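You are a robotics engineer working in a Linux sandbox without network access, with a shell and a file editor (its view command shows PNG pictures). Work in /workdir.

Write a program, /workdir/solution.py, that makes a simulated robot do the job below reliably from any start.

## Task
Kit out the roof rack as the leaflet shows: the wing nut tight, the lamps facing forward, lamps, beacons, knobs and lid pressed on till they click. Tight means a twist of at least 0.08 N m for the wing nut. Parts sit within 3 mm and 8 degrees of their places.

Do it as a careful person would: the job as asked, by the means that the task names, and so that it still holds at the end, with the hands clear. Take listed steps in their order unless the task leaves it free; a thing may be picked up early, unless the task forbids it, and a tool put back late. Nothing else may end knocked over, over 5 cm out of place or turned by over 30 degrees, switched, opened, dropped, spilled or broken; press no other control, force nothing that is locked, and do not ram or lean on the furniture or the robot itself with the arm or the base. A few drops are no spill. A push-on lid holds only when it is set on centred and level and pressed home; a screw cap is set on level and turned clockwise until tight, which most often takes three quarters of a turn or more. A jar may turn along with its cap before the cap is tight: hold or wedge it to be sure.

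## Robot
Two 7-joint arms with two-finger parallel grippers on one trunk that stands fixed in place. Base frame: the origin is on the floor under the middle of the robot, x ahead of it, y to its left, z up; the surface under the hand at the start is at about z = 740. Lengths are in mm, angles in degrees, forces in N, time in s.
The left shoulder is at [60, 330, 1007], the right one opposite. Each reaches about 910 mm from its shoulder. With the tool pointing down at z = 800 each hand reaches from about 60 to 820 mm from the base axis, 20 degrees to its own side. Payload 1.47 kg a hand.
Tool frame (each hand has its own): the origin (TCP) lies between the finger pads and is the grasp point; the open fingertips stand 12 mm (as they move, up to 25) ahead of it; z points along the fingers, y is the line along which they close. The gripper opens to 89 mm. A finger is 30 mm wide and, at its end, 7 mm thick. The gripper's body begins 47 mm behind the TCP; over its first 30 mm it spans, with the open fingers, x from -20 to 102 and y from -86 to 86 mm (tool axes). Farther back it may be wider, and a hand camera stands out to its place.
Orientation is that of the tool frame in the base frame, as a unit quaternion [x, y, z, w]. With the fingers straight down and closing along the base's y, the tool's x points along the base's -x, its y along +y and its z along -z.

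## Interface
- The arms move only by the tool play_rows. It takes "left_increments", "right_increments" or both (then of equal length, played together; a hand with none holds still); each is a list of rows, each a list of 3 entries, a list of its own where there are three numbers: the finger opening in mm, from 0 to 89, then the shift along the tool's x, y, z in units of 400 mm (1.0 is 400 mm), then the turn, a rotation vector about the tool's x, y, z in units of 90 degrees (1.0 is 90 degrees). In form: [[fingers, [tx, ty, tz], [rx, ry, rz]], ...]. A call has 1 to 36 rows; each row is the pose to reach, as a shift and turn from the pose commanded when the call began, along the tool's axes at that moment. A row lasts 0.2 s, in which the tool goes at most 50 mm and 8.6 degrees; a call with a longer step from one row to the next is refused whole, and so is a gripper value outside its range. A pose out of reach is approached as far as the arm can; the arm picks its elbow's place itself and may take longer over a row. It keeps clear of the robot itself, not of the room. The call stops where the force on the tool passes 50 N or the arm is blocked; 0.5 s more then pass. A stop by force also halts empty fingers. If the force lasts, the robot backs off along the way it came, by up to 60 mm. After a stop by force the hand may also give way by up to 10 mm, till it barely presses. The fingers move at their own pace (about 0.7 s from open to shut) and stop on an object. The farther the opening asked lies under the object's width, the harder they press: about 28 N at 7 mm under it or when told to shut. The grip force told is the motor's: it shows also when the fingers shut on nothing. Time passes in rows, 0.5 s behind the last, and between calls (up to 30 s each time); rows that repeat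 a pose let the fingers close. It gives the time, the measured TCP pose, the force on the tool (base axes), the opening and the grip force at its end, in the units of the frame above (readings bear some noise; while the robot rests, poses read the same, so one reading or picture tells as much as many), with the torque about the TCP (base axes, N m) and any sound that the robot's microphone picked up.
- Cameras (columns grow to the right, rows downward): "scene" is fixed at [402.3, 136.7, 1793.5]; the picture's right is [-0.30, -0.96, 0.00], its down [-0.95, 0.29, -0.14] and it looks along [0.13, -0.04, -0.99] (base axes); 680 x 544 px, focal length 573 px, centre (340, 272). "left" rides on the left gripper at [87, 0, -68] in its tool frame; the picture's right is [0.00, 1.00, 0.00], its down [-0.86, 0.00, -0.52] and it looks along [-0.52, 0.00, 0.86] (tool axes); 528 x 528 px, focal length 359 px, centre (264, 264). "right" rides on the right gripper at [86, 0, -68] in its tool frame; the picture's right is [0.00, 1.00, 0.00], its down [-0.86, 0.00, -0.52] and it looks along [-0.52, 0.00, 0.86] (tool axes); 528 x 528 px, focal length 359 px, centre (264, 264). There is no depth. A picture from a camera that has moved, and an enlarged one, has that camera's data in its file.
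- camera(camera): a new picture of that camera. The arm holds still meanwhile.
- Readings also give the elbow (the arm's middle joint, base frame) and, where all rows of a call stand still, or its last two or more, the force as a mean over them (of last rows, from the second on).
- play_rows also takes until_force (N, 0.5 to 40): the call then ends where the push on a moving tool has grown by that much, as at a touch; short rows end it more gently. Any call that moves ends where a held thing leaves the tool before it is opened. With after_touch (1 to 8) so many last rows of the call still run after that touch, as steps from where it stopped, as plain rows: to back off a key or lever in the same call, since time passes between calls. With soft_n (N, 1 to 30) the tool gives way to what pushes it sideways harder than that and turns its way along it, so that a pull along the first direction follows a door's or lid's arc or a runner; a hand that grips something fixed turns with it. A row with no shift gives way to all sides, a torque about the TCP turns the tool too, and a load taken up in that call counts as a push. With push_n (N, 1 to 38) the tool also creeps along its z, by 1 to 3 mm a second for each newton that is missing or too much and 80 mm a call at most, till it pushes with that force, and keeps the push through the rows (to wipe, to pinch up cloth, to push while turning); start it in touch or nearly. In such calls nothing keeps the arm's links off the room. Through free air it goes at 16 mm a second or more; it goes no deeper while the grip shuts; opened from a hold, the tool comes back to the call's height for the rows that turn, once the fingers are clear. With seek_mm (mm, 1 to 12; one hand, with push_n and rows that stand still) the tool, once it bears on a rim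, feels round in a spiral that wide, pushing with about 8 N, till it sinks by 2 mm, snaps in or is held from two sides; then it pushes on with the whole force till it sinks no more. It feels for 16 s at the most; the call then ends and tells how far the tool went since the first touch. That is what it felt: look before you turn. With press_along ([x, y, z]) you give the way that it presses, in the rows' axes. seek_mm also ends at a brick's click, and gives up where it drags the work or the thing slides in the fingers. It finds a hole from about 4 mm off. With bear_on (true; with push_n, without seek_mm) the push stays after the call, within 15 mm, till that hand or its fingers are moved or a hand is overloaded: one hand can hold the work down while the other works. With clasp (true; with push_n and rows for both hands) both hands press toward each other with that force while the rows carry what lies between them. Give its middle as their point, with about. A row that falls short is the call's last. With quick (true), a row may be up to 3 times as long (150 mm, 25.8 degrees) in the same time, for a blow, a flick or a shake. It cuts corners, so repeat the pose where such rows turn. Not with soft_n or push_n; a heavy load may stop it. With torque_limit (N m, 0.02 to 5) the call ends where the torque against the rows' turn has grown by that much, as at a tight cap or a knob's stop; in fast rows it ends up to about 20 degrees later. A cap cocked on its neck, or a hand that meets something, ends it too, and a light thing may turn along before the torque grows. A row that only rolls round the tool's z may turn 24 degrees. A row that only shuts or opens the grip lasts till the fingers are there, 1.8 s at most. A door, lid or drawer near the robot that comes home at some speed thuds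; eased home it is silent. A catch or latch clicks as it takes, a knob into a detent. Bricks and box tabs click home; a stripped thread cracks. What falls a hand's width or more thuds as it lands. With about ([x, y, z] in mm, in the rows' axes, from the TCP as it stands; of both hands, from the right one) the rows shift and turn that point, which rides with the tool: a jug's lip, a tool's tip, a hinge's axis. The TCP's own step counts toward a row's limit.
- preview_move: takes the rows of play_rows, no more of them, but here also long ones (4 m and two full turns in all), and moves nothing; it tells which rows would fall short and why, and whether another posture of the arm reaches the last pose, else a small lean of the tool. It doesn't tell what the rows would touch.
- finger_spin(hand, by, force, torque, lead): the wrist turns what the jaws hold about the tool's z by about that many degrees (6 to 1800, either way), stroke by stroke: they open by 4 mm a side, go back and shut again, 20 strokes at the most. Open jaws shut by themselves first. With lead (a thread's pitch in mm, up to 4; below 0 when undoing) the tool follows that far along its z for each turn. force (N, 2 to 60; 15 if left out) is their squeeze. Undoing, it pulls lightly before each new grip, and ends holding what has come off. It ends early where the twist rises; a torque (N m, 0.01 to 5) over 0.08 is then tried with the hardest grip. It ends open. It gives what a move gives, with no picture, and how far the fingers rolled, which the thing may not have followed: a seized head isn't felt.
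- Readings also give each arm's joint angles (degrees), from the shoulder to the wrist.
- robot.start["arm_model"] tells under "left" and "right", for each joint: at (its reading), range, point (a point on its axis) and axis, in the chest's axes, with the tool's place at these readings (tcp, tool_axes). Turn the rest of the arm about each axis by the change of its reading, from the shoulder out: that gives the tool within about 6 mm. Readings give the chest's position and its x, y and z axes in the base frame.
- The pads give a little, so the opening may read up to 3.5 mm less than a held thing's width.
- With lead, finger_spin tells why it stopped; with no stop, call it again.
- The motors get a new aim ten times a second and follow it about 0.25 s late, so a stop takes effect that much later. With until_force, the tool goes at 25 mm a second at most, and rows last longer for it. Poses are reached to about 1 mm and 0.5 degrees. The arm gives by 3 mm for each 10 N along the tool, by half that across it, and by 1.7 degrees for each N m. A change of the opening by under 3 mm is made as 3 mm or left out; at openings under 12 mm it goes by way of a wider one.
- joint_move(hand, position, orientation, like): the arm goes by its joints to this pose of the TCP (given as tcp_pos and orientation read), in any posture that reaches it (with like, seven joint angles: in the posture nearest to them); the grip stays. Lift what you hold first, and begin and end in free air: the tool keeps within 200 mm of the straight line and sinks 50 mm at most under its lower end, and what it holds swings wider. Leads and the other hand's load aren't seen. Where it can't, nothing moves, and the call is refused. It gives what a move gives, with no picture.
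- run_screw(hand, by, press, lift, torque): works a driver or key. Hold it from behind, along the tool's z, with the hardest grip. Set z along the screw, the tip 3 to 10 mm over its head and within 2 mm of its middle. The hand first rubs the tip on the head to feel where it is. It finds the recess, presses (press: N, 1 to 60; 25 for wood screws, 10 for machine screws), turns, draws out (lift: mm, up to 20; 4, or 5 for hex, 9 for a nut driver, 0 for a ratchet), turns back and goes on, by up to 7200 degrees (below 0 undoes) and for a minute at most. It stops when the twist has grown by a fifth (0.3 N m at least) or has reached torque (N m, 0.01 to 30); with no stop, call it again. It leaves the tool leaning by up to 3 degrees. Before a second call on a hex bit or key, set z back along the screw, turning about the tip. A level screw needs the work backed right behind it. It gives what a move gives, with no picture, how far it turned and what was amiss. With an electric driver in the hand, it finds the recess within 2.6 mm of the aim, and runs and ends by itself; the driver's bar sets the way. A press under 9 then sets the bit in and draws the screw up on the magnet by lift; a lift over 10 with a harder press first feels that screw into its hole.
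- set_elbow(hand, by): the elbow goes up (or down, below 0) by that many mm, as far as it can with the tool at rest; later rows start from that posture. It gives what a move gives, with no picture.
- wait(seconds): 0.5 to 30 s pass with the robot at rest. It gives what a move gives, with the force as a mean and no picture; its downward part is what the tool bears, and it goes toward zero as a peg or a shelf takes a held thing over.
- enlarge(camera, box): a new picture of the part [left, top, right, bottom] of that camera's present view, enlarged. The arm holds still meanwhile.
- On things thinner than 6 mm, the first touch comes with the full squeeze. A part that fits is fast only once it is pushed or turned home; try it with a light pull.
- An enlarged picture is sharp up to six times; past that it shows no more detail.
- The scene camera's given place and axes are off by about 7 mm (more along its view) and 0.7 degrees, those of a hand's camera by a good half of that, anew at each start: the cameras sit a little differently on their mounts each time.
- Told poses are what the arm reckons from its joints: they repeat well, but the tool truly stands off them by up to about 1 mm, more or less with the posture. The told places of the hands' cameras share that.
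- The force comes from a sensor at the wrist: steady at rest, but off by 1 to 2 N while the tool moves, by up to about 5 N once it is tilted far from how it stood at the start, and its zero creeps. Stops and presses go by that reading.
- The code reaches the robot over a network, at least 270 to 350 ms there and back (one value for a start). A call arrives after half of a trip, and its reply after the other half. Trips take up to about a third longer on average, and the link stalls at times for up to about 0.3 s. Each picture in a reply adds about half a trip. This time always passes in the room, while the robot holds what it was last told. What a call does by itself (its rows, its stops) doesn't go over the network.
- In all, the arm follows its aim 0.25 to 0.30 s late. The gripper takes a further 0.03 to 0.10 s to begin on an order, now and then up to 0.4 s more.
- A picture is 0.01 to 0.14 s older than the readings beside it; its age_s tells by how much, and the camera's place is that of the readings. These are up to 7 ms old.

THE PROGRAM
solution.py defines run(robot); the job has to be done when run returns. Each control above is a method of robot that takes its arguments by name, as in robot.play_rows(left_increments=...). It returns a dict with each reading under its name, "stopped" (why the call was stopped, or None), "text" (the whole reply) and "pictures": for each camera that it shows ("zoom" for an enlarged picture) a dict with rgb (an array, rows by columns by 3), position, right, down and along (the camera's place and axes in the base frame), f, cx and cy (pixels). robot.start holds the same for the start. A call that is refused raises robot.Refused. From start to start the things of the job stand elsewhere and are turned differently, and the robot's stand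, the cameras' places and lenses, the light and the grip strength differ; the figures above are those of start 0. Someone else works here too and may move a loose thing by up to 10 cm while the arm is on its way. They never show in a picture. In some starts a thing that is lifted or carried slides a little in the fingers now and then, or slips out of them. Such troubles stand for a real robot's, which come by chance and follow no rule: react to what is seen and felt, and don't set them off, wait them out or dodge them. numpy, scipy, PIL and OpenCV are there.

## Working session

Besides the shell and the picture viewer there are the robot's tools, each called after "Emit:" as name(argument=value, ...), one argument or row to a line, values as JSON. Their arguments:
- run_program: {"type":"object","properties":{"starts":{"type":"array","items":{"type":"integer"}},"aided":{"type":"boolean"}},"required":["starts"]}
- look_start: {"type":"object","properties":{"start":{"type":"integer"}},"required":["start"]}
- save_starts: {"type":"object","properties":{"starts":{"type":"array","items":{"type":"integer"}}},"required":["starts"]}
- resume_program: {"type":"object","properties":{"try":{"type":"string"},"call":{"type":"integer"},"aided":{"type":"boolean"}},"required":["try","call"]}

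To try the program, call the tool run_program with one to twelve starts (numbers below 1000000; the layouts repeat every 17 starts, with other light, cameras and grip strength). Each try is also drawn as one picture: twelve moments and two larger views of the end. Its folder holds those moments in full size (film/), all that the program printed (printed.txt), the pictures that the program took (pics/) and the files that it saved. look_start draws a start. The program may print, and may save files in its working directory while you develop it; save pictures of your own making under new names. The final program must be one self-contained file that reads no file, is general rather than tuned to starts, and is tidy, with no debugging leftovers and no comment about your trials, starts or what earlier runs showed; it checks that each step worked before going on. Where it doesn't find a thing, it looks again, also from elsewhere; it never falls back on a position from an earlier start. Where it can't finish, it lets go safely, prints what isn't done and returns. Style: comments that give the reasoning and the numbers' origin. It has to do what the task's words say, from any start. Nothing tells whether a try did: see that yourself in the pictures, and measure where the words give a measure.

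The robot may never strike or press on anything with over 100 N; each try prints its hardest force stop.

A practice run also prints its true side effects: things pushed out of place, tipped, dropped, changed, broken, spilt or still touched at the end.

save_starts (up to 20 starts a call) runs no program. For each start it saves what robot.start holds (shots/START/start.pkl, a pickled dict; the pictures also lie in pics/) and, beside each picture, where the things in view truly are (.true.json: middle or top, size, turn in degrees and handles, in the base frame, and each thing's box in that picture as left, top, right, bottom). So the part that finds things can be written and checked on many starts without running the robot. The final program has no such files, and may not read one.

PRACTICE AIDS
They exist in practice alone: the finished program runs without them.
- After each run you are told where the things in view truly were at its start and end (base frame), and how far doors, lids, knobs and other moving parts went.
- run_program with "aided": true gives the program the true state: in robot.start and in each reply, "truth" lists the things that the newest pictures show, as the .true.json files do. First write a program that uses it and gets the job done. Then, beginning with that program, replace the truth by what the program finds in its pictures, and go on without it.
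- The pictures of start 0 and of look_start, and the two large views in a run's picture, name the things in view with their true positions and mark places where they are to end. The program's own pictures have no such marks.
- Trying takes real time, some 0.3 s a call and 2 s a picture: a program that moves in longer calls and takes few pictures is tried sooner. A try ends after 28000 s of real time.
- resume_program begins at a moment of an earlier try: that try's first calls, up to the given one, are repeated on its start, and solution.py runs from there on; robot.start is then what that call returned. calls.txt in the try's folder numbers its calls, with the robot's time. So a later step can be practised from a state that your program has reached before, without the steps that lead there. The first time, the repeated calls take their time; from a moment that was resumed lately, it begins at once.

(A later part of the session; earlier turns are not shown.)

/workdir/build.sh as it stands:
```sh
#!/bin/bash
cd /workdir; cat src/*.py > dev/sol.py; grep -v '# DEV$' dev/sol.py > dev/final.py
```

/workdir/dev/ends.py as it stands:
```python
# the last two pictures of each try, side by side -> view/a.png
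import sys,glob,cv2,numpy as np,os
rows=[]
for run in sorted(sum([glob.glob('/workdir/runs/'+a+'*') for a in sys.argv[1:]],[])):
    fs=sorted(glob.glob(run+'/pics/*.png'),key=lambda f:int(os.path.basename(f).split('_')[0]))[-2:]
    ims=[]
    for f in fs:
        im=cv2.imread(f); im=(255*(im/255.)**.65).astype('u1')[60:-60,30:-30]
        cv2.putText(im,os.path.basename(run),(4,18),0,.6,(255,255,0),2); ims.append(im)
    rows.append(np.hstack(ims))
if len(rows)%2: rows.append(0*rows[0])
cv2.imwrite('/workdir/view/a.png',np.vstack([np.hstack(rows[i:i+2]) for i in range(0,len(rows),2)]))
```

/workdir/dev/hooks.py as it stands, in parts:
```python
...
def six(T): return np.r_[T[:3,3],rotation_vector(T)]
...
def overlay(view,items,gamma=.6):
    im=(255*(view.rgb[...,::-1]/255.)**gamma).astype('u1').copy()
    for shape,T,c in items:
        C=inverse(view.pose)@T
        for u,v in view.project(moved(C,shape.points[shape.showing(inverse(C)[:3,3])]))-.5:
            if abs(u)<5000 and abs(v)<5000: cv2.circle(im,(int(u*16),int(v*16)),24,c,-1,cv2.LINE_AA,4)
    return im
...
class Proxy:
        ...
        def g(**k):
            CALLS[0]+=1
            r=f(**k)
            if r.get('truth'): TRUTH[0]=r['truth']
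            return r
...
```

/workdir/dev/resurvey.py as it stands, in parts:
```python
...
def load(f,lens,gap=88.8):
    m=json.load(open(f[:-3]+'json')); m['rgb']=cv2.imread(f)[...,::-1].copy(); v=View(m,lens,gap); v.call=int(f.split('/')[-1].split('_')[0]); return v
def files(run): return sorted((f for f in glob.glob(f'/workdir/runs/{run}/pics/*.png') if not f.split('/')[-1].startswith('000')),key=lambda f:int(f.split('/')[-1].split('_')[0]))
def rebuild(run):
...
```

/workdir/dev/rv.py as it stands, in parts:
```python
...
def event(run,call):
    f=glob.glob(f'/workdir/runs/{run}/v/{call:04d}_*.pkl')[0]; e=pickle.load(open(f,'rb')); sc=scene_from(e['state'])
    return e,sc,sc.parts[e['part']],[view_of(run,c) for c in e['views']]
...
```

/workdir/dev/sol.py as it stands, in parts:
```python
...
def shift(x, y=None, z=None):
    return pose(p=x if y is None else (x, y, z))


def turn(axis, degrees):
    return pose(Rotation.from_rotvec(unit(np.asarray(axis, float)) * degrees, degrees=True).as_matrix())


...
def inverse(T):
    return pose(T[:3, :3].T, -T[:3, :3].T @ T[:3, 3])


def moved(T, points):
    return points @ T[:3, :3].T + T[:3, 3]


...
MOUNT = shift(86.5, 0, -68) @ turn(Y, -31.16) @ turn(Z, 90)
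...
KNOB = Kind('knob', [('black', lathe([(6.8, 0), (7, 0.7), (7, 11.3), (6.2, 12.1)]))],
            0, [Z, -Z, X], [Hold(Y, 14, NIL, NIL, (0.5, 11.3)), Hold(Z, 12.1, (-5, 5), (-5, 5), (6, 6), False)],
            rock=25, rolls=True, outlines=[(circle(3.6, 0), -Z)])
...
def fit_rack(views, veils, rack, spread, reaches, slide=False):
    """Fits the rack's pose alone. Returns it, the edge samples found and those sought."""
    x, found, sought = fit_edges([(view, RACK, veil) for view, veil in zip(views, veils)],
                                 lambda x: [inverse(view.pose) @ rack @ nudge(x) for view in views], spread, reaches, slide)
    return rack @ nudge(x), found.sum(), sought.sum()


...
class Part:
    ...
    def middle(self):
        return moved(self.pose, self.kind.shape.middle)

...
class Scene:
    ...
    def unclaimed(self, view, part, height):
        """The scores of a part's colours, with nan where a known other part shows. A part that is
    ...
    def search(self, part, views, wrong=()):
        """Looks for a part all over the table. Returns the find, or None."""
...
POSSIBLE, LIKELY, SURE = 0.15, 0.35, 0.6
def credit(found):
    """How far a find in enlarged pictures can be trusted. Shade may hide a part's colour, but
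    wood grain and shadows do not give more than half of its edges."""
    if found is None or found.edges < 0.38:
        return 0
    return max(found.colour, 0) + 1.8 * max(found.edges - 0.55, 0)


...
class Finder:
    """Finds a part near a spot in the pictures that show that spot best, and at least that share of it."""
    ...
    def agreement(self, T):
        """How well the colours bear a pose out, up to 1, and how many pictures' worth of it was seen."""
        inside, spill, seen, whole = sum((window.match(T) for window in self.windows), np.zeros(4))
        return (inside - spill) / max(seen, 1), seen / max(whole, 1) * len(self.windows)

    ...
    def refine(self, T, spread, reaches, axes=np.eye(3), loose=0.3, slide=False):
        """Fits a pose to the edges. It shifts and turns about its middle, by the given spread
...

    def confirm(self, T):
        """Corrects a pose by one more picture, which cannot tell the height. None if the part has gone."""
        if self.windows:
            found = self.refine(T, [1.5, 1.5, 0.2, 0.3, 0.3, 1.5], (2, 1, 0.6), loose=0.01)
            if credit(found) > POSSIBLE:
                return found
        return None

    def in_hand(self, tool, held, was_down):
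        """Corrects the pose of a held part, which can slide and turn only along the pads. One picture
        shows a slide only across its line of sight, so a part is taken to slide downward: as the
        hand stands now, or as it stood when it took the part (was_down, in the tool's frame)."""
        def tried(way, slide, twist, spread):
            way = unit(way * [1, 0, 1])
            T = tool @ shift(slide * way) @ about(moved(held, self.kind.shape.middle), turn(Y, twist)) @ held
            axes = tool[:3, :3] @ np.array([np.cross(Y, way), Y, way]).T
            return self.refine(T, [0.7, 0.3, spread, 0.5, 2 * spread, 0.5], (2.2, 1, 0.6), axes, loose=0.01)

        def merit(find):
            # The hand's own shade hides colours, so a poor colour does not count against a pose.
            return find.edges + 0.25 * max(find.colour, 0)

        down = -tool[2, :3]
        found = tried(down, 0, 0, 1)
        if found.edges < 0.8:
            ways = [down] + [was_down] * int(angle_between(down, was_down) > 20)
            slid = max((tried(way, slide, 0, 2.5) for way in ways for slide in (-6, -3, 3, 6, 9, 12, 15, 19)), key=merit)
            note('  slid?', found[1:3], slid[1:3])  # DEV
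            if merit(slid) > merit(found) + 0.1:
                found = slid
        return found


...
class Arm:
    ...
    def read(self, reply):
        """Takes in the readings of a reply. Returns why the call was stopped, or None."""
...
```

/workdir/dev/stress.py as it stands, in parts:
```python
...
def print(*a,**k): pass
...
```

View /workdir/view/a.png

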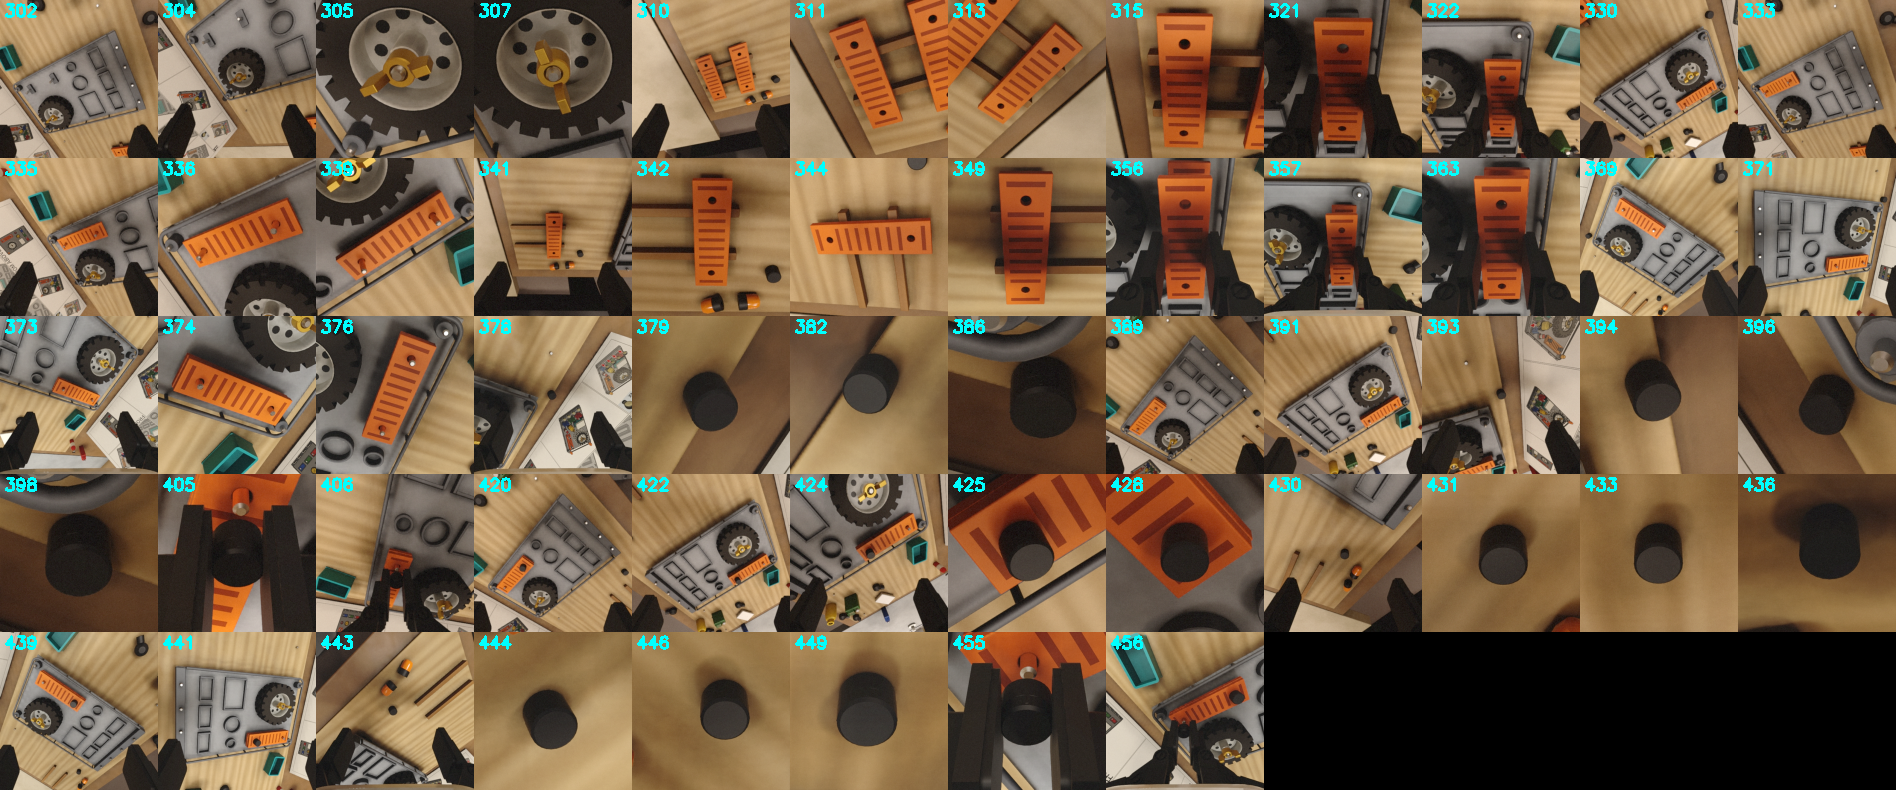

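```bash
cd /workdir; export OMP_NUM_THREADS=1 OPENBLAS_NUM_THREADS=1; cat > dev/t.py <<'E'
__name__='x'; exec(open('/workdir/dev/resurvey.py').read())
run='041_start154'
sc,views,lens=rebuild(run)
for p in sc.parts: sc.search(p,views)
fs=files(run); n=lambda f:int(f.split('/')[-1].split('_')[0]); byn={n(f):f for f in fs}
def V(k):
    best=None
    side=[f for f in fs if 'zoom' not in f and n(f)<k][-1]
    return [load(byn[k],L) for L in lens.values()]
ims=[]
for a,b,c,near in ((379,382,386,(717,61)),(394,396,398,(717,61)),(431,433,436,(452,123)),(444,446,449,(452,123))):
    part=min((p for p in sc.parts if p.kind is KNOB),key=lambda p:np.linalg.norm(p.middle[:2]-near))
    f=max((Finder(sc,part,[u,v],part.middle,least=0).best(part.pose) for u in V(a) for v in V(b)),key=lambda f:f.evidence)
    print(a,six(f.pose),f[1:])
    for v in V(c):
        F=Finder(sc,part,[v],part.middle,least=0); g=F.refine(f.pose,[1.5,1.5,.2,.3,.3,1.5],(2,1,.6),loose=.01); print('   ',c,(g.pose-f.pose)[:3,3],g[1:],credit(g),F.agreement(g.pose))
    s=sc.unclaimed(v,part,760)['black']; m=np.where(np.isnan(s)[...,None],[255,0,0],(np.nan_to_num(s)[...,None]+1)*127*np.ones(3)).astype('u1')
    ims.append(np.vstack([overlay(v,[(KNOB.shape,g.pose,(0,255,0))],.5),m]))
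cv2.imwrite('view/a.png',cv2.resize(np.hstack(ims),None,fx=.85,fy=.85))
E
python dev/t.py
```

```text
379 [719.09  58.59 747.04   0.     0.    19.31] (np.float64(0.964582524197422), np.float64(0.8426746915525312), np.float64(212.9546478960345))
    386 [-0.34  0.44 -0.  ] (np.float64(0.2512370349032388), np.float64(0.4175813323274237), np.float64(21.721719684139355)) 0.2512370349032388 (np.float64(0.36098888832450715), np.float64(1.0))
    386 [-0.99  0.05 -0.01] (np.float64(0.08137208002186512), np.float64(0.38868279776404635), np.float64(5.539340375489389)) 0.08137208002186512 (np.float64(0.12561206282856308), np.float64(1.0))
394 [717.44  61.58 747.62   0.     0.    -0.7 ] (np.float64(0.9622648634021458), np.float64(0.8469185747847328), np.float64(208.33621657075773))
    398 [0.34 0.02 0.05] (np.float64(0.9348817722013164), np.float64(0.7539304818284849), np.float64(91.96052565661947)) 1.3019566394925892 (np.float64(0.9348817722013164), np.float64(1.0))
    398 [-0.24  0.22 -0.  ] (np.float64(0.19941183379265834), np.float64(0.3674604298114735), np.float64(13.905921268506923)) 0 (np.float64(0.32560540011608935), np.float64(1.0))
431 [452.26 123.42 747.72  -0.     0.   -12.37] (np.float64(0.9888800421843519), np.float64(0.9048882676925712), np.float64(230.73080015685886))
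    436 [ 0.84 -0.04 -0.01] (np.float64(-0.1650597549547307), np.float64(0.2176211648047092), np.float64(-45.70944762964439)) 0 (np.float64(-0.45508373719859496), np.float64(1.0))
    436 [ 0.28  0.04 -0.  ] (np.float64(0.11054687871866897), np.float64(0.2993120080868943), np.float64(0.21994347771520673)) 0 (np.float64(0.22160195862220614), np.float64(1.0))
444 [454.27 120.79 747.21  -0.    -0.     9.  ] (np.float64(0.98941541697881), np.float64(0.8777374607520504), np.float64(224.8265290401389))
    449 [0.48 0.96 0.01] (np.float64(-0.1281843472624093), np.float64(0.15216361466806547), np.float64(-54.8864501700468)) 0 (np.float64(-0.5054467753360146), np.float64(1.0))
    449 [ 0.79 -0.73 -0.01] (np.float64(0.9923123591251224), np.float64(0.9044908487072989), np.float64(113.66504724318774)) 1.6303958867982602 (np.float64(0.9923123591251224), np.float64(1.0))
```

View /workdir/view/a.png

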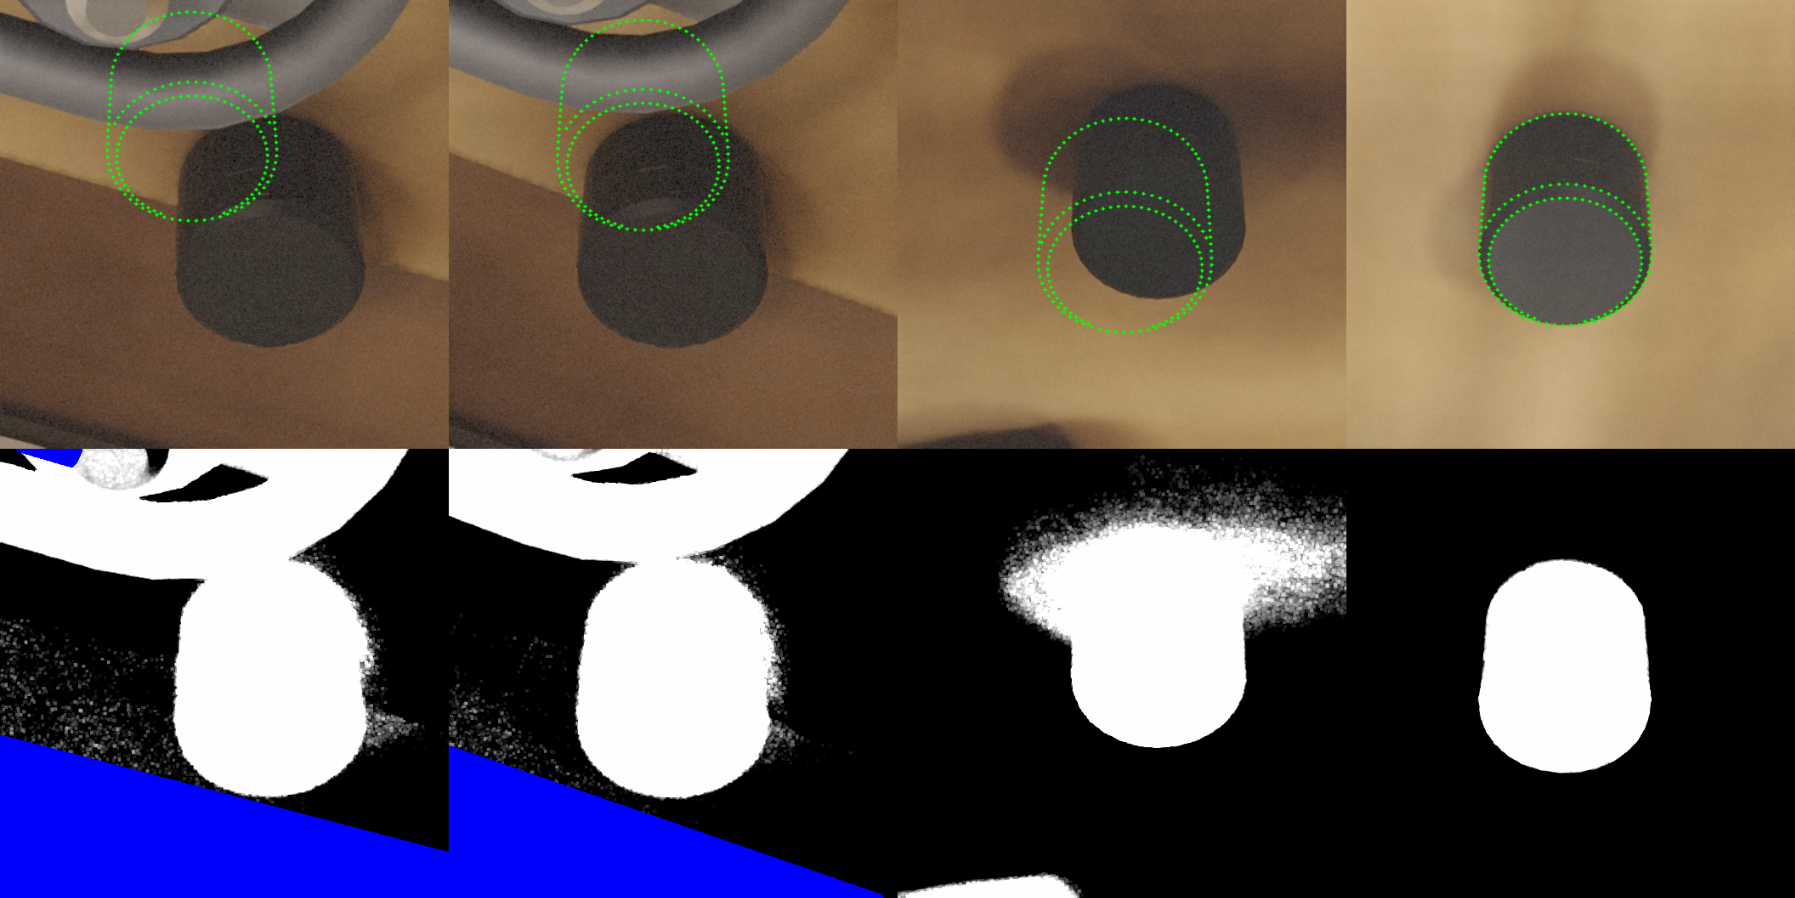

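```bash
cd /workdir; export OMP_NUM_THREADS=1 OPENBLAS_NUM_THREADS=1; for r in runs/03[567]*; do echo $r $(grep calibrated $r/log.txt | cut -d' ' -f4-16 | cut -c1-75); done; cat > dev/t.py <<'E'
__name__='x'; exec(open('/workdir/dev/resurvey.py').read())
for run in ('041_start153','041_start154','041_start155','041_start156'):
    sc,views,lens=rebuild(run); print(run,six(sc.rack),[(l.offset,six(inverse(MOUNT)@l.mount)) for l in lens.values()])
    for v in views:
        r,f,s=fit_rack([v],[v.behind_jaws],sc.rack,[6,6,.6,.1,.1,2],(6,2,1.2,.7),True)
        if s>200: print('   ',v.call,six(inverse(sc.rack)@r),round(f/s,2),round(s))
E
python dev/t.py
```

```text
runs/035_start127 calibrated left 0.78 [613.44 19.59 769.88 0.01 0.16 calibrated right 0.82 [612.59 20.75 768.65 -0.16 0.12
runs/035_start128 calibrated left 0.76 [563.44 -29.53 769.67 -0. 0.19 calibrated right 0.83 [563.53 -30.88 768.84 -0.14 0.22
runs/035_start129 calibrated left 0.81 [563.19 -30.54 770.23 -0.01 0.29 -0.13] calibrated right 0.83 [563.7 -29.18 769.08 0.05 0.18
runs/035_start140 calibrated left 0.82 [663.93 -29.8 768.98 0.09 0.11 calibrated right 0.79 [664.13 -31.05 768.28 -0.16 0.11
runs/036_start130 calibrated left 0.78 [563.64 69.52 769.6 0.06 calibrated right 0.83 [564.1 70.2 769.14 -0.03
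runs/036_start131 calibrated left 0.75 [614.55 20.42 770.2 0.03 calibrated right 0.8 [614.19 20.57 769.42 -0.07 0.13
runs/036_start132 calibrated left 0.83 [614.78 -29.25 770.47 0.07 0.04 calibrated right 0.79 [613.64 -28.8 768.92 0.04 0.05
runs/036_start133 calibrated left 0.83 [613.22 19.04 770.71 -0.11 0.01 calibrated right 0.82 [613.99 19.42 769.26 -0.15 -0.05
runs/037_start134 calibrated left 0.76 [562.99 -30.75 769.81 -0.04 0.17 -0.08] calibrated right 0.74 [564. -30.37 768.66 -0.08 0.15
runs/037_start135 calibrated left 0.82 [563.51 71.21 770.36 0.07 0.2 calibrated right 0.77 [562.5 70.68 768.32 -0.05 0.31
runs/037_start147 calibrated left 0.83 [563.04 70.92 770.66 -0.06 0.21 calibrated right 0.8 [563.65 69.95 769.58 -0.02 0.16
runs/037_start149 calibrated left 0.75 [614.33 -30.65 770.2 0.01 0.11 calibrated right 0.81 [614.31 -29.86 768.97 -0.15 0.06
041_start153 [613.92  69.77 769.97   0.     0.     0.03] [(array([ 0.54,  0.54, -0.52]), array([-0.33,  2.13,  5.56, -0.18,  0.02,  0.06])), (array([-0.54, -0.54,  0.52]), array([ 0.81,  3.65,  2.41,  0.01, -0.09, -0.08]))]
    9 [ 0.09  0.62  0.41  0.    0.02 -0.03] 0.86 375
    14 [-0.03 -0.25 -0.09 -0.01 -0.01 -0.06] 0.81 1390
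    16 [-0.07  0.39  0.67  0.23  0.03 -0.07] 0.84 1440
    19 [-0.08 -0.24  0.06 -0.02 -0.04 -0.  ] 0.85 1674
    22 [ 0.15 -0.22 -0.72 -0.06  0.14 -0.05] 0.82 1852
    25 [ 0.08  0.46 -0.05  0.11  0.05  0.05] 0.83 1886
    36 [ 0.18 -0.16 -0.62 -0.02  0.04  0.06] 0.83 502
    39 [-0.21 -0.19 -0.03  0.01 -0.01  0.  ] 0.84 233
    41 [-0.34 -0.13 -0.29 -0.03 -0.01  0.02] 0.81 1366
    44 [-0.09 -0.07 -0.07  0.01  0.26  0.1 ] 0.82 1449
    46 [-0.21  0.06 -0.12 -0.01 -0.06  0.07] 0.84 1677
    49 [ 0.23  0.04 -0.15 -0.08  0.16 -0.02] 0.84 1863
    51 [0.29 0.02 0.07 0.01 0.05 0.02] 0.8 1934
041_start154 [564.31 -29.6  768.48   0.     0.    -0.03] [(array([-0.33,  0.14, -1.17]), array([-0.57, -2.11,  7.01, -0.04, -0.46, -0.24])), (array([ 0.33, -0.14,  1.17]), array([ 0.12,  3.93, -5.92,  0.23,  0.55,  0.02]))]
    9 [-0.04  0.13 -0.24  0.02 -0.01  0.02] 0.84 312
    14 [-0.28 -0.42 -0.67  0.11  0.12 -0.09] 0.68 1296
    16 [ 0.16  0.3   0.44  0.01  0.17 -0.07] 0.71 1479
    19 [-0.03  0.33  0.08  0.01 -0.09 -0.01] 0.72 1709
    21 [-0.04 -0.12 -0.22  0.    0.13 -0.04] 0.71 1842
    24 [0.34 0.06 0.22 0.09 0.02 0.01] 0.72 1937
    36 [ 0.61 -0.55 -0.11  0.03 -0.02 -0.02] 0.85 365
    39 [ 0.19  0.21  0.26 -0.01 -0.01 -0.06] 0.75 265
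    41 [-0.98  0.73 -0.49 -0.07  0.21  0.2 ] 0.71 1363
    44 [ 0.04 -0.33  0.04 -0.11  0.18  0.11] 0.78 1512
    46 [ 0.14 -0.51  0.2   0.07  0.   -0.02] 0.73 1787
    49 [ 0.39 -0.21  0.15 -0.04  0.18 -0.07] 0.79 1866
    51 [ 0.26 -0.06  0.06  0.02  0.18 -0.02] 0.73 1957
041_start155 [564.14 -29.55 770.1    0.     0.    -0.05] [(array([-0.65, -0.26, -0.94]), array([ 2.4 ,  1.52, -4.65,  0.09, -0.01, -0.08])), (array([0.65, 0.26, 0.94]), array([ 3.64,  1.44, -1.79, -0.25, -0.05, -0.38]))]
    9 [-0.74  0.11 -0.26 -0.01 -0.02 -0.08] 0.83 413
    14 [-0.17  0.26 -0.29  0.07 -0.03 -0.16] 0.79 1313
    16 [-0.08 -0.42  0.58 -0.    0.09 -0.14] 0.82 1455
    19 [ 0.11  0.5  -0.13 -0.01 -0.19 -0.01] 0.83 1778
    21 [-0.18 -0.11 -0.47 -0.1   0.03 -0.09] 0.82 1905
    25 [ 0.27 -0.26  0.21  0.05 -0.03 -0.02] 0.86 1939
    37 [-0.09  0.   -0.36  0.   -0.02  0.07] 0.88 333
    40 [ 0.29 -0.2   0.25 -0.02 -0.01  0.  ] 0.84 215
    42 [-0.3  -0.15  0.04 -0.06 -0.01  0.08] 0.82 1389
    45 [-0.13 -0.14 -0.56  0.04  0.16  0.11] 0.83 1494
    47 [-0.2  -0.03 -0.08 -0.05 -0.01  0.1 ] 0.83 1790
    50 [ 0.38  0.12  0.06 -0.15  0.19  0.04] 0.84 1870
    52 [ 0.3   0.14 -0.12 -0.02  0.07  0.07] 0.85 1955
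041_start156 [563.45 -30.1  768.87   0.     0.     0.13] [(array([ 0.3 ,  0.5 , -0.77]), array([ 0.33,  1.22,  3.87, -0.14, -0.02,  0.02])), (array([-0.3 , -0.5 ,  0.77]), array([-0.81,  1.96,  6.12, -0.38, -0.1 ,  0.76]))]
    9 [ 0.23  0.1  -0.06  0.01 -0.    0.04] 0.84 322
    14 [ 0.16 -0.4   0.22  0.    0.06 -0.04] 0.81 1323
    16 [ 0.69 -0.08 -1.75 -0.03 -0.05  0.03] 0.8 1442
    19 [-0.28 -0.36  0.11  0.03  0.04 -0.06] 0.84 1688
    21 [ 0.27 -0.21 -0.33 -0.05  0.24 -0.09] 0.82 1824
    24 [-0.1   0.52 -0.21  0.07  0.2  -0.04] 0.85 1936
    36 [-0.22  0.49  0.25  0.    0.01  0.03] 0.88 284
    39 [-0.27  0.15  0.12  0.01 -0.    0.05] 0.82 243
    41 [-0.23 -0.14 -0.55  0.06  0.01 -0.  ] 0.79 1358
    44 [ 0.22 -0.34  0.59 -0.06  0.21  0.07] 0.83 1430
    46 [ 0.09 -0.2   0.26 -0.03  0.01  0.21] 0.83 1784
    49 [ 0.25  0.01 -0.04 -0.13  0.25 -0.01] 0.82 1956
    52 [-0.08  0.21 -0.3   0.09  0.2   0.05] 0.8 1962
```

```bash
cd /workdir; export OMP_NUM_THREADS=1 OPENBLAS_NUM_THREADS=1; python - <<'E'
import glob
p=[f for f in glob.glob('src/*.py') if 'def confirm' in open(f).read()][0]
s=open(p).read()
old=s[s.index("    def confirm(self, T):"):s.index("    def in_hand(self")]
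new='''    def confirm(self, T):
        """Corrects a pose by one more picture, which cannot tell the height. None if the part has gone.
        The two arms may differ by 3 mm on where a thing lies, so a poor fit is tried again more widely."""
        if not self.windows:
            return None
        found = self.refine(T, [1.5, 1.5, 0.2, 0.3, 0.3, 1.5], (2, 1, 0.6), loose=0.01)
        if found.edges < 0.7:
            wide = self.refine(T, [4, 4, 0.2, 0.3, 0.3, 1.5], (4.5, 1.2, 0.6), loose=0.01, slide=True)
            if wide.edges > found.edges + 0.1 and credit(wide) > LIKELY:
                found = wide
        return found if credit(found) > POSSIBLE else None

'''
open(p,'w').write(s.replace(old,new))
E
./build.sh; cat > dev/t.py <<'E'
from rv import *
from collections import Counter
rng=np.random.default_rng(0); C=Counter(); half=int(sys.argv[1])
def old(F,T):
    if F.windows:
        f=F.refine(T,[1.5,1.5,.2,.3,.3,1.5],(2,1,.6),loose=.01)
        if credit(f)>POSSIBLE: return f
for f in sorted(f for a in ('035','036','037') for f in glob.glob(f'/workdir/runs/{a}*/v/*_hover.pkl'))[half::2]:
    run,call=f.split('/')[3],int(f.split('/')[-1][:4]); e,sc,part,V=event(run,call); sh=part.kind.shape
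    if not e['found']:
        g=Finder(sc,part,V,part.middle,least=0).confirm(e['before']); print('was none',run,call,part.kind.name,g and ((g.pose-e['before'])[:3,3],g[1:3])); continue
    ref=e['found'][0]
    for off in 0,3.2,12:
        a=rng.uniform(0,360); T=shift(off*turn(Z,a)[:3,0])@(ref if off else e['before']); F=Finder(sc,part,V,moved(T,sh.middle),least=0)
        for name,g in (('old',old(F,T)),('new',F.confirm(T))):
            d=None if g is None else np.linalg.norm(moved(g.pose,sh.middle)-moved(ref,sh.middle))
            C[off,name,'none' if d is None else 'ok' if d<.8 else 'near' if d<2 else 'wrong']+=1
            if off==0 and name=='new' and (d is None or d>.5): print('changed',run,call,part.kind.name,d,e['found'][1:3],g and g[1:3])
print(sorted(C.items()))
E
cd dev; python t.py 0 > /tmp/h0.txt 2>&1 & python t.py 1; wait; cat /tmp/h0.txt
```

```text
changed 037_start134 635 red can 0.8079386824408535 (np.float64(0.8920286164265973), np.float64(0.5499351111879893)) (np.float64(0.9739709504198967), np.float64(0.6834395612404814))
[((0, 'new', 'near'), 1), ((0, 'new', 'ok'), 203), ((0, 'old', 'ok'), 204), ((3.2, 'new', 'near'), 6), ((3.2, 'new', 'ok'), 198), ((3.2, 'old', 'near'), 18), ((3.2, 'old', 'none'), 80), ((3.2, 'old', 'ok'), 77), ((3.2, 'old', 'wrong'), 29), ((12, 'new', 'none'), 191), ((12, 'new', 'ok'), 1), ((12, 'new', 'wrong'), 12), ((12, 'old', 'none'), 200), ((12, 'old', 'wrong'), 4)]
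changed 035_start140 260 sand ladder 2.115655276103947 (np.float64(0.35571564840375863), np.float64(0.46976322360411626)) (np.float64(0.46476791844223486), np.float64(0.7260084834730745))
changed 035_start140 728 green can 1.5598854446246684 (np.float64(0.8278057642024139), np.float64(0.6396557651116627)) (np.float64(0.8266531501763633), np.float64(0.751822230377521))
[((0, 'new', 'near'), 1), ((0, 'new', 'ok'), 202), ((0, 'new', 'wrong'), 1), ((0, 'old', 'ok'), 204), ((3.2, 'new', 'near'), 5), ((3.2, 'new', 'ok'), 197), ((3.2, 'new', 'wrong'), 2), ((3.2, 'old', 'near'), 27), ((3.2, 'old', 'none'), 66), ((3.2, 'old', 'ok'), 87), ((3.2, 'old', 'wrong'), 24), ((12, 'new', 'none'), 185), ((12, 'new', 'ok'), 1), ((12, 'new', 'wrong'), 18), ((12, 'old', 'none'), 193), ((12, 'old', 'wrong'), 11)]
```

```bash
cd /workdir; ./build.sh; cp dev/final.py solution.py; cp dev/final.py dev/final_042.py; cp -r src dev/src_042; python -c "import solution; print('ok')"; diff dev/final_041.py dev/final_042.py
```

```text
ok
996c996,997
<             if start[0] < 0.6 * starts[0][0]:
---
>             # Blur thins the patches of a slim part, so even its best score may lie under zero.
>             if start[0] < starts[0][0] - 0.4 * max(starts[0][0], 100):
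1058,1063c1059,1068
<         """Corrects a pose by one more picture, which cannot tell the height. None if the part has gone."""
<         if self.windows:
<             found = self.refine(T, [1.5, 1.5, 0.2, 0.3, 0.3, 1.5], (2, 1, 0.6), loose=0.01)
<             if credit(found) > POSSIBLE:
<                 return found
<         return None
---
>         """Corrects a pose by one more picture, which cannot tell the height. None if the part has gone.
>         The two arms may differ by 3 mm on where a thing lies, so a poor fit is tried again more widely."""
>         if not self.windows:
>             return None
>         found = self.refine(T, [1.5, 1.5, 0.2, 0.3, 0.3, 1.5], (2, 1, 0.6), loose=0.01)
>         if found.edges < 0.7:
>             wide = self.refine(T, [4, 4, 0.2, 0.3, 0.3, 1.5], (4.5, 1.2, 0.6), loose=0.01, slide=True)
>             if wide.edges > found.edges + 0.1 and credit(wide) > LIKELY:
>                 found = wide
>         return found if credit(found) > POSSIBLE else None
```

Emit:
run_program(
  starts=[157,158,159,160],
)

```text
start 157: the program ran to its end; ended at 2662 s after 1162 calls; force stops 0; side effects: none; picture: runs/042_start157/film.png
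truly, at the start (base frame, mm): model jerry can middle [500.0, -205.0, 772.0], turned -153.0 degrees; model jerry can middle [853.0, -76.0, 757.0], turned 157.0 degrees; model jerry can middle [731.0, -147.0, 772.0], turned 78.0 degrees; model cooler middle [482.0, 39.0, 760.0], turned 156.0 degrees; model gas bottle middle [693.0, -304.0, 772.0], turned -166.0 degrees; model fire extinguisher middle [877.0, -286.0, 763.0], turned 62.0 degrees; spare wheel middle [767.0, 284.0, 762.0], turned 16.0 degrees; sand ladder middle [597.0, 245.0, 762.0], turned -90.0 degrees; sand ladder middle [597.0, 183.0, 762.0], turned -90.0 degrees; cooler lid middle [595.0, -272.0, 755.0], turned -157.0 degrees; wing nut middle [829.0, 192.0, 749.0], turned -85.0 degrees; ladder knob middle [525.0, 293.0, 746.0], turned -65.0 degrees; ladder knob middle [744.0, 90.0, 755.0], turned 109.0 degrees; beacon middle [850.0, 19.0, 748.0], turned -100.0 degrees; beacon middle [509.0, -154.0, 757.0], turned -54.0 degrees; spot lamp middle [622.0, -364.0, 748.0], turned 123.0 degrees
truly, at the end (base frame, mm): model jerry can middle [579.0, 20.0, 792.0], turned -90.0 degrees; model jerry can middle [579.0, -30.0, 792.0], turned -90.0 degrees; model jerry can middle [579.0, -79.0, 792.0], turned -90.0 degrees; model cooler middle [633.0, 13.0, 782.0], turned -90.0 degrees; model gas bottle middle [633.0, -47.0, 792.0], turned -94.0 degrees; model fire extinguisher middle [633.0, -88.0, 792.0], turned -90.0 degrees; spare wheel middle [723.0, -3.0, 784.0], turned -90.0 degrees; sand ladder middle [718.0, -82.0, 780.0], turned 90.0 degrees; sand ladder middle [718.0, -82.0, 786.0], turned 89.0 degrees; cooler lid middle [633.0, 13.0, 798.0], turned -90.0 degrees; wing nut middle [723.0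, -3.0, 807.0], turned 0.0 degrees; ladder knob middle [754.0, -82.0, 796.0], turned -116.0 degrees; ladder knob middle [682.0, -82.0, 796.0], turned 93.0 degrees; beacon middle [783.0, -98.0, 794.0], turned 73.0 degrees; beacon middle [783.0, 38.0, 794.0], turned 26.0 degrees; spot lamp middle [537.0, -49.0, 799.0], turned -90.0 degrees
The rack is kitted out.

start 158: the program ran to its end; ended at 2325 s after 1026 calls; force stops 0; side effects: none; picture: runs/042_start158/film.png
truly, at the start (base frame, mm): model jerry can middle [799.0, -48.0, 748.0], turned -155.0 degrees; model jerry can middle [770.0, -116.0, 772.0], turned -71.0 degrees; model jerry can middle [565.0, -200.0, 772.0], turned 47.0 degrees; model cooler middle [535.0, -111.0, 762.0], turned -174.0 degrees; model gas bottle middle [702.0, -160.0, 772.0], turned 76.0 degrees; model fire extinguisher middle [837.0, -250.0, 763.0], turned -135.0 degrees; spare wheel middle [745.0, 186.0, 764.0], turned -54.0 degrees; sand ladder middle [547.0, 295.0, 762.0], turned -90.0 degrees; sand ladder middle [547.0, 233.0, 762.0], turned -90.0 degrees; cooler lid middle [673.0, -222.0, 755.0], turned -78.0 degrees; wing nut middle [521.0, 182.0, 755.0], turned 102.0 degrees; ladder knob middle [649.0, 190.0, 755.0], turned 77.0 degrees; ladder knob middle [412.0, 118.0, 746.0], turned 22.0 degrees; beacon middle [640.0, 148.0, 757.0], turned -168.0 degrees; beacon middle [792.0, 21.0, 748.0], turned 11.0 degrees; spot lamp middle [431.0, -110.0, 750.0], turned 19.0 degrees
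truly, at the end (base frame, mm): model jerry can middle [526.0, 72.0, 792.0], turned -89.0 degrees; model jerry can middle [526.0, 22.0, 792.0], turned -89.0 degrees; model jerry can middle [527.0, -28.0, 792.0], turned -89.0 degrees; model cooler middle [580.0, 65.0, 782.0], turned -89.0 degrees; model gas bottle middle [580.0, 5.0, 792.0], turned 7.0 degrees; model fire extinguisher middle [582.0, -35.0, 792.0], turned -90.0 degrees; spare wheel middle [671.0, 52.0, 784.0], turned -130.0 degrees; sand ladder middle [666.0, -27.0, 780.0], turned -89.0 degrees; sand ladder middle [667.0, -28.0, 786.0], turned -90.0 degrees; cooler lid middle [580.0, 65.0, 798.0], turned -89.0 degrees; wing nut middle [670.0, 51.0, 807.0], turned -179.0 degrees; ladder knob middle [630.0, -28.0, 796.0], turned 103.0 degrees; ladder knob middle [702.0, -27.0, 796.0], turned -51.0 degrees; beacon middle [732.0, -43.0, 794.0], turned -161.0 degrees; beacon middle [729.0, 93.0, 794.0], turned 2.0 degrees; spot lamp middle [485.0, 2.0, 799.0], turned -89.0 degrees
Trouble with the sand ladder: the sand ladder slipped out of the fingers.
The rack is kitted out.

start 159: the program ran to its end; ended at 2145 s after 986 calls; force stops 0; side effects: none; picture: runs/042_start159/film.png
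truly, at the start (base frame, mm): model jerry can middle [630.0, -394.0, 763.0], turned 0.0 degrees; model jerry can middle [710.0, -317.0, 772.0], turned 108.0 degrees; model jerry can middle [474.0, -327.0, 772.0], turned 173.0 degrees; model cooler middle [560.0, -256.0, 762.0], turned -123.0 degrees; model gas bottle middle [527.0, 45.0, 772.0], turned 108.0 degrees; model fire extinguisher middle [745.0, -47.0, 752.0], turned -178.0 degrees; spare wheel middle [654.0, 198.0, 764.0], turned 170.0 degrees; sand ladder middle [497.0, 195.0, 762.0], turned -90.0 degrees; sand ladder middle [497.0, 133.0, 762.0], turned -90.0 degrees; cooler lid middle [563.0, -346.0, 755.0], turned -47.0 degrees; wing nut middle [705.0, -235.0, 755.0], turned -88.0 degrees; ladder knob middle [642.0, 46.0, 755.0], turned 88.0 degrees; ladder knob middle [686.0, 78.0, 755.0], turned -116.0 degrees; beacon middle [711.0, 122.0, 757.0], turned 64.0 degrees; beacon middle [365.0, 107.0, 748.0], turned 152.0 degrees; spot lamp middle [401.0, -152.0, 757.0], turned 105.0 degrees
truly, at the end (base frame, mm): model jerry can middle [477.0, -30.0, 792.0], turned -90.0 degrees; model jerry can middle [478.0, -79.0, 792.0], turned -90.0 degrees; model jerry can middle [478.0, -130.0, 792.0], turned -90.0 degrees; model cooler middle [531.0, -38.0, 782.0], turned -90.0 degrees; model gas bottle middle [531.0, -98.0, 792.0], turned 2.0 degrees; model fire extinguisher middle [532.0, -137.0, 792.0], turned -90.0 degrees; spare wheel middle [621.0, -52.0, 784.0], turned -64.0 degrees; sand ladder middle [618.0, -131.0, 786.0], turned -90.0 degrees; sand ladder middle [616.0, -131.0, 780.0], turned -90.0 degrees; cooler lid middle [531.0, -38.0, 797.0], turned -90.0 degrees; wing nut middle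 [622.0, -52.0, 807.0], turned 0.0 degrees; ladder knob middle [653.0, -131.0, 796.0], turned -65.0 degrees; ladder knob middle [581.0, -131.0, 796.0], turned 126.0 degrees; beacon middle [682.0, -11.0, 794.0], turned 100.0 degrees; beacon middle [682.0, -147.0, 794.0], turned -77.0 degrees; spot lamp middle [436.0, -99.0, 799.0], turned -90.0 degrees
Trouble with the extinguisher: the right arm did not get there: out of reach.
The rack is kitted out.

start 160: the program ran to its end; ended at 2368 s after 1006 calls; force stops 0; side effects: none; picture: runs/042_start160/film.png
truly, at the start (base frame, mm): model jerry can middle [660.0, 12.0, 772.0], turned -84.0 degrees; model jerry can middle [492.0, -315.0, 772.0], turned -169.0 degrees; model jerry can middle [368.0, -233.0, 763.0], turned 119.0 degrees; model cooler middle [732.0, -307.0, 760.0], turned -49.0 degrees; model gas bottle middle [713.0, 21.0, 772.0], turned 77.0 degrees; model fire extinguisher middle [472.0, -406.0, 772.0], turned 154.0 degrees; spare wheel middle [637.0, 170.0, 764.0], turned -9.0 degrees; sand ladder middle [497.0, 145.0, 762.0], turned -90.0 degrees; sand ladder middle [497.0, 83.0, 762.0], turned -90.0 degrees; cooler lid middle [549.0, -374.0, 755.0], turned 33.0 degrees; wing nut middle [623.0, 53.0, 755.0], turned -48.0 degrees; ladder knob middle [373.0, -73.0, 746.0], turned 153.0 degrees; ladder knob middle [497.0, -8.0, 755.0], turned 60.0 degrees; beacon middle [490.0, 193.0, 748.0], turned -7.0 degrees; beacon middle [406.0, -182.0, 757.0], turned -162.0 degrees; spot lamp middle [576.0, -457.0, 748.0], turned 159.0 degrees
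truly, at the end (base frame, mm): model jerry can middle [477.0, -81.0, 792.0], turned -90.0 degrees; model jerry can middle [477.0, -130.0, 792.0], turned -90.0 degrees; model jerry can middle [476.0, -181.0, 792.0], turned -90.0 degrees; model cooler middle [531.0, -89.0, 782.0], turned -90.0 degrees; model gas bottle middle [531.0, -149.0, 792.0], turned -8.0 degrees; model fire extinguisher middle [531.0, -189.0, 792.0], turned -90.0 degrees; spare wheel middle [621.0, -105.0, 784.0], turned 34.0 degrees; sand ladder middle [616.0, -184.0, 780.0], turned -90.0 degrees; sand ladder middle [616.0, -183.0, 786.0], turned -90.0 degrees; cooler lid middle [531.0, -89.0, 797.0], turned 90.0 degrees; wing nut middle [621.0, -104.0, 807.0], turned 180.0 degrees; ladder knob middle [652.0, -183.0, 796.0], turned 30.0 degrees; ladder knob middle [580.0, -183.0, 796.0], turned 41.0 degrees; beacon middle [681.0, -63.0, 794.0], turned -64.0 degrees; beacon middle [681.0, -199.0, 794.0], turned 147.0 degrees; spot lamp middle [435.0, -187.0, 799.0], turned -89.0 degrees
Trouble with the lamp: the lamp slipped out of the fingers.
The rack is kitted out.
```

```bash
cd /workdir; python dev/ends.py 042; python - <<'E'
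import cv2,numpy as np
ims=[cv2.resize(cv2.imread(f'runs/042_start{s}/film.png')[600:1000,70:570],None,fx=1.8,fy=1.8) for s in (157,158,159,160)]
cv2.imwrite('view/b.png',np.vstack([np.hstack(ims[:2]),np.hstack(ims[2:])]))
E
```

```text
(no output)
```

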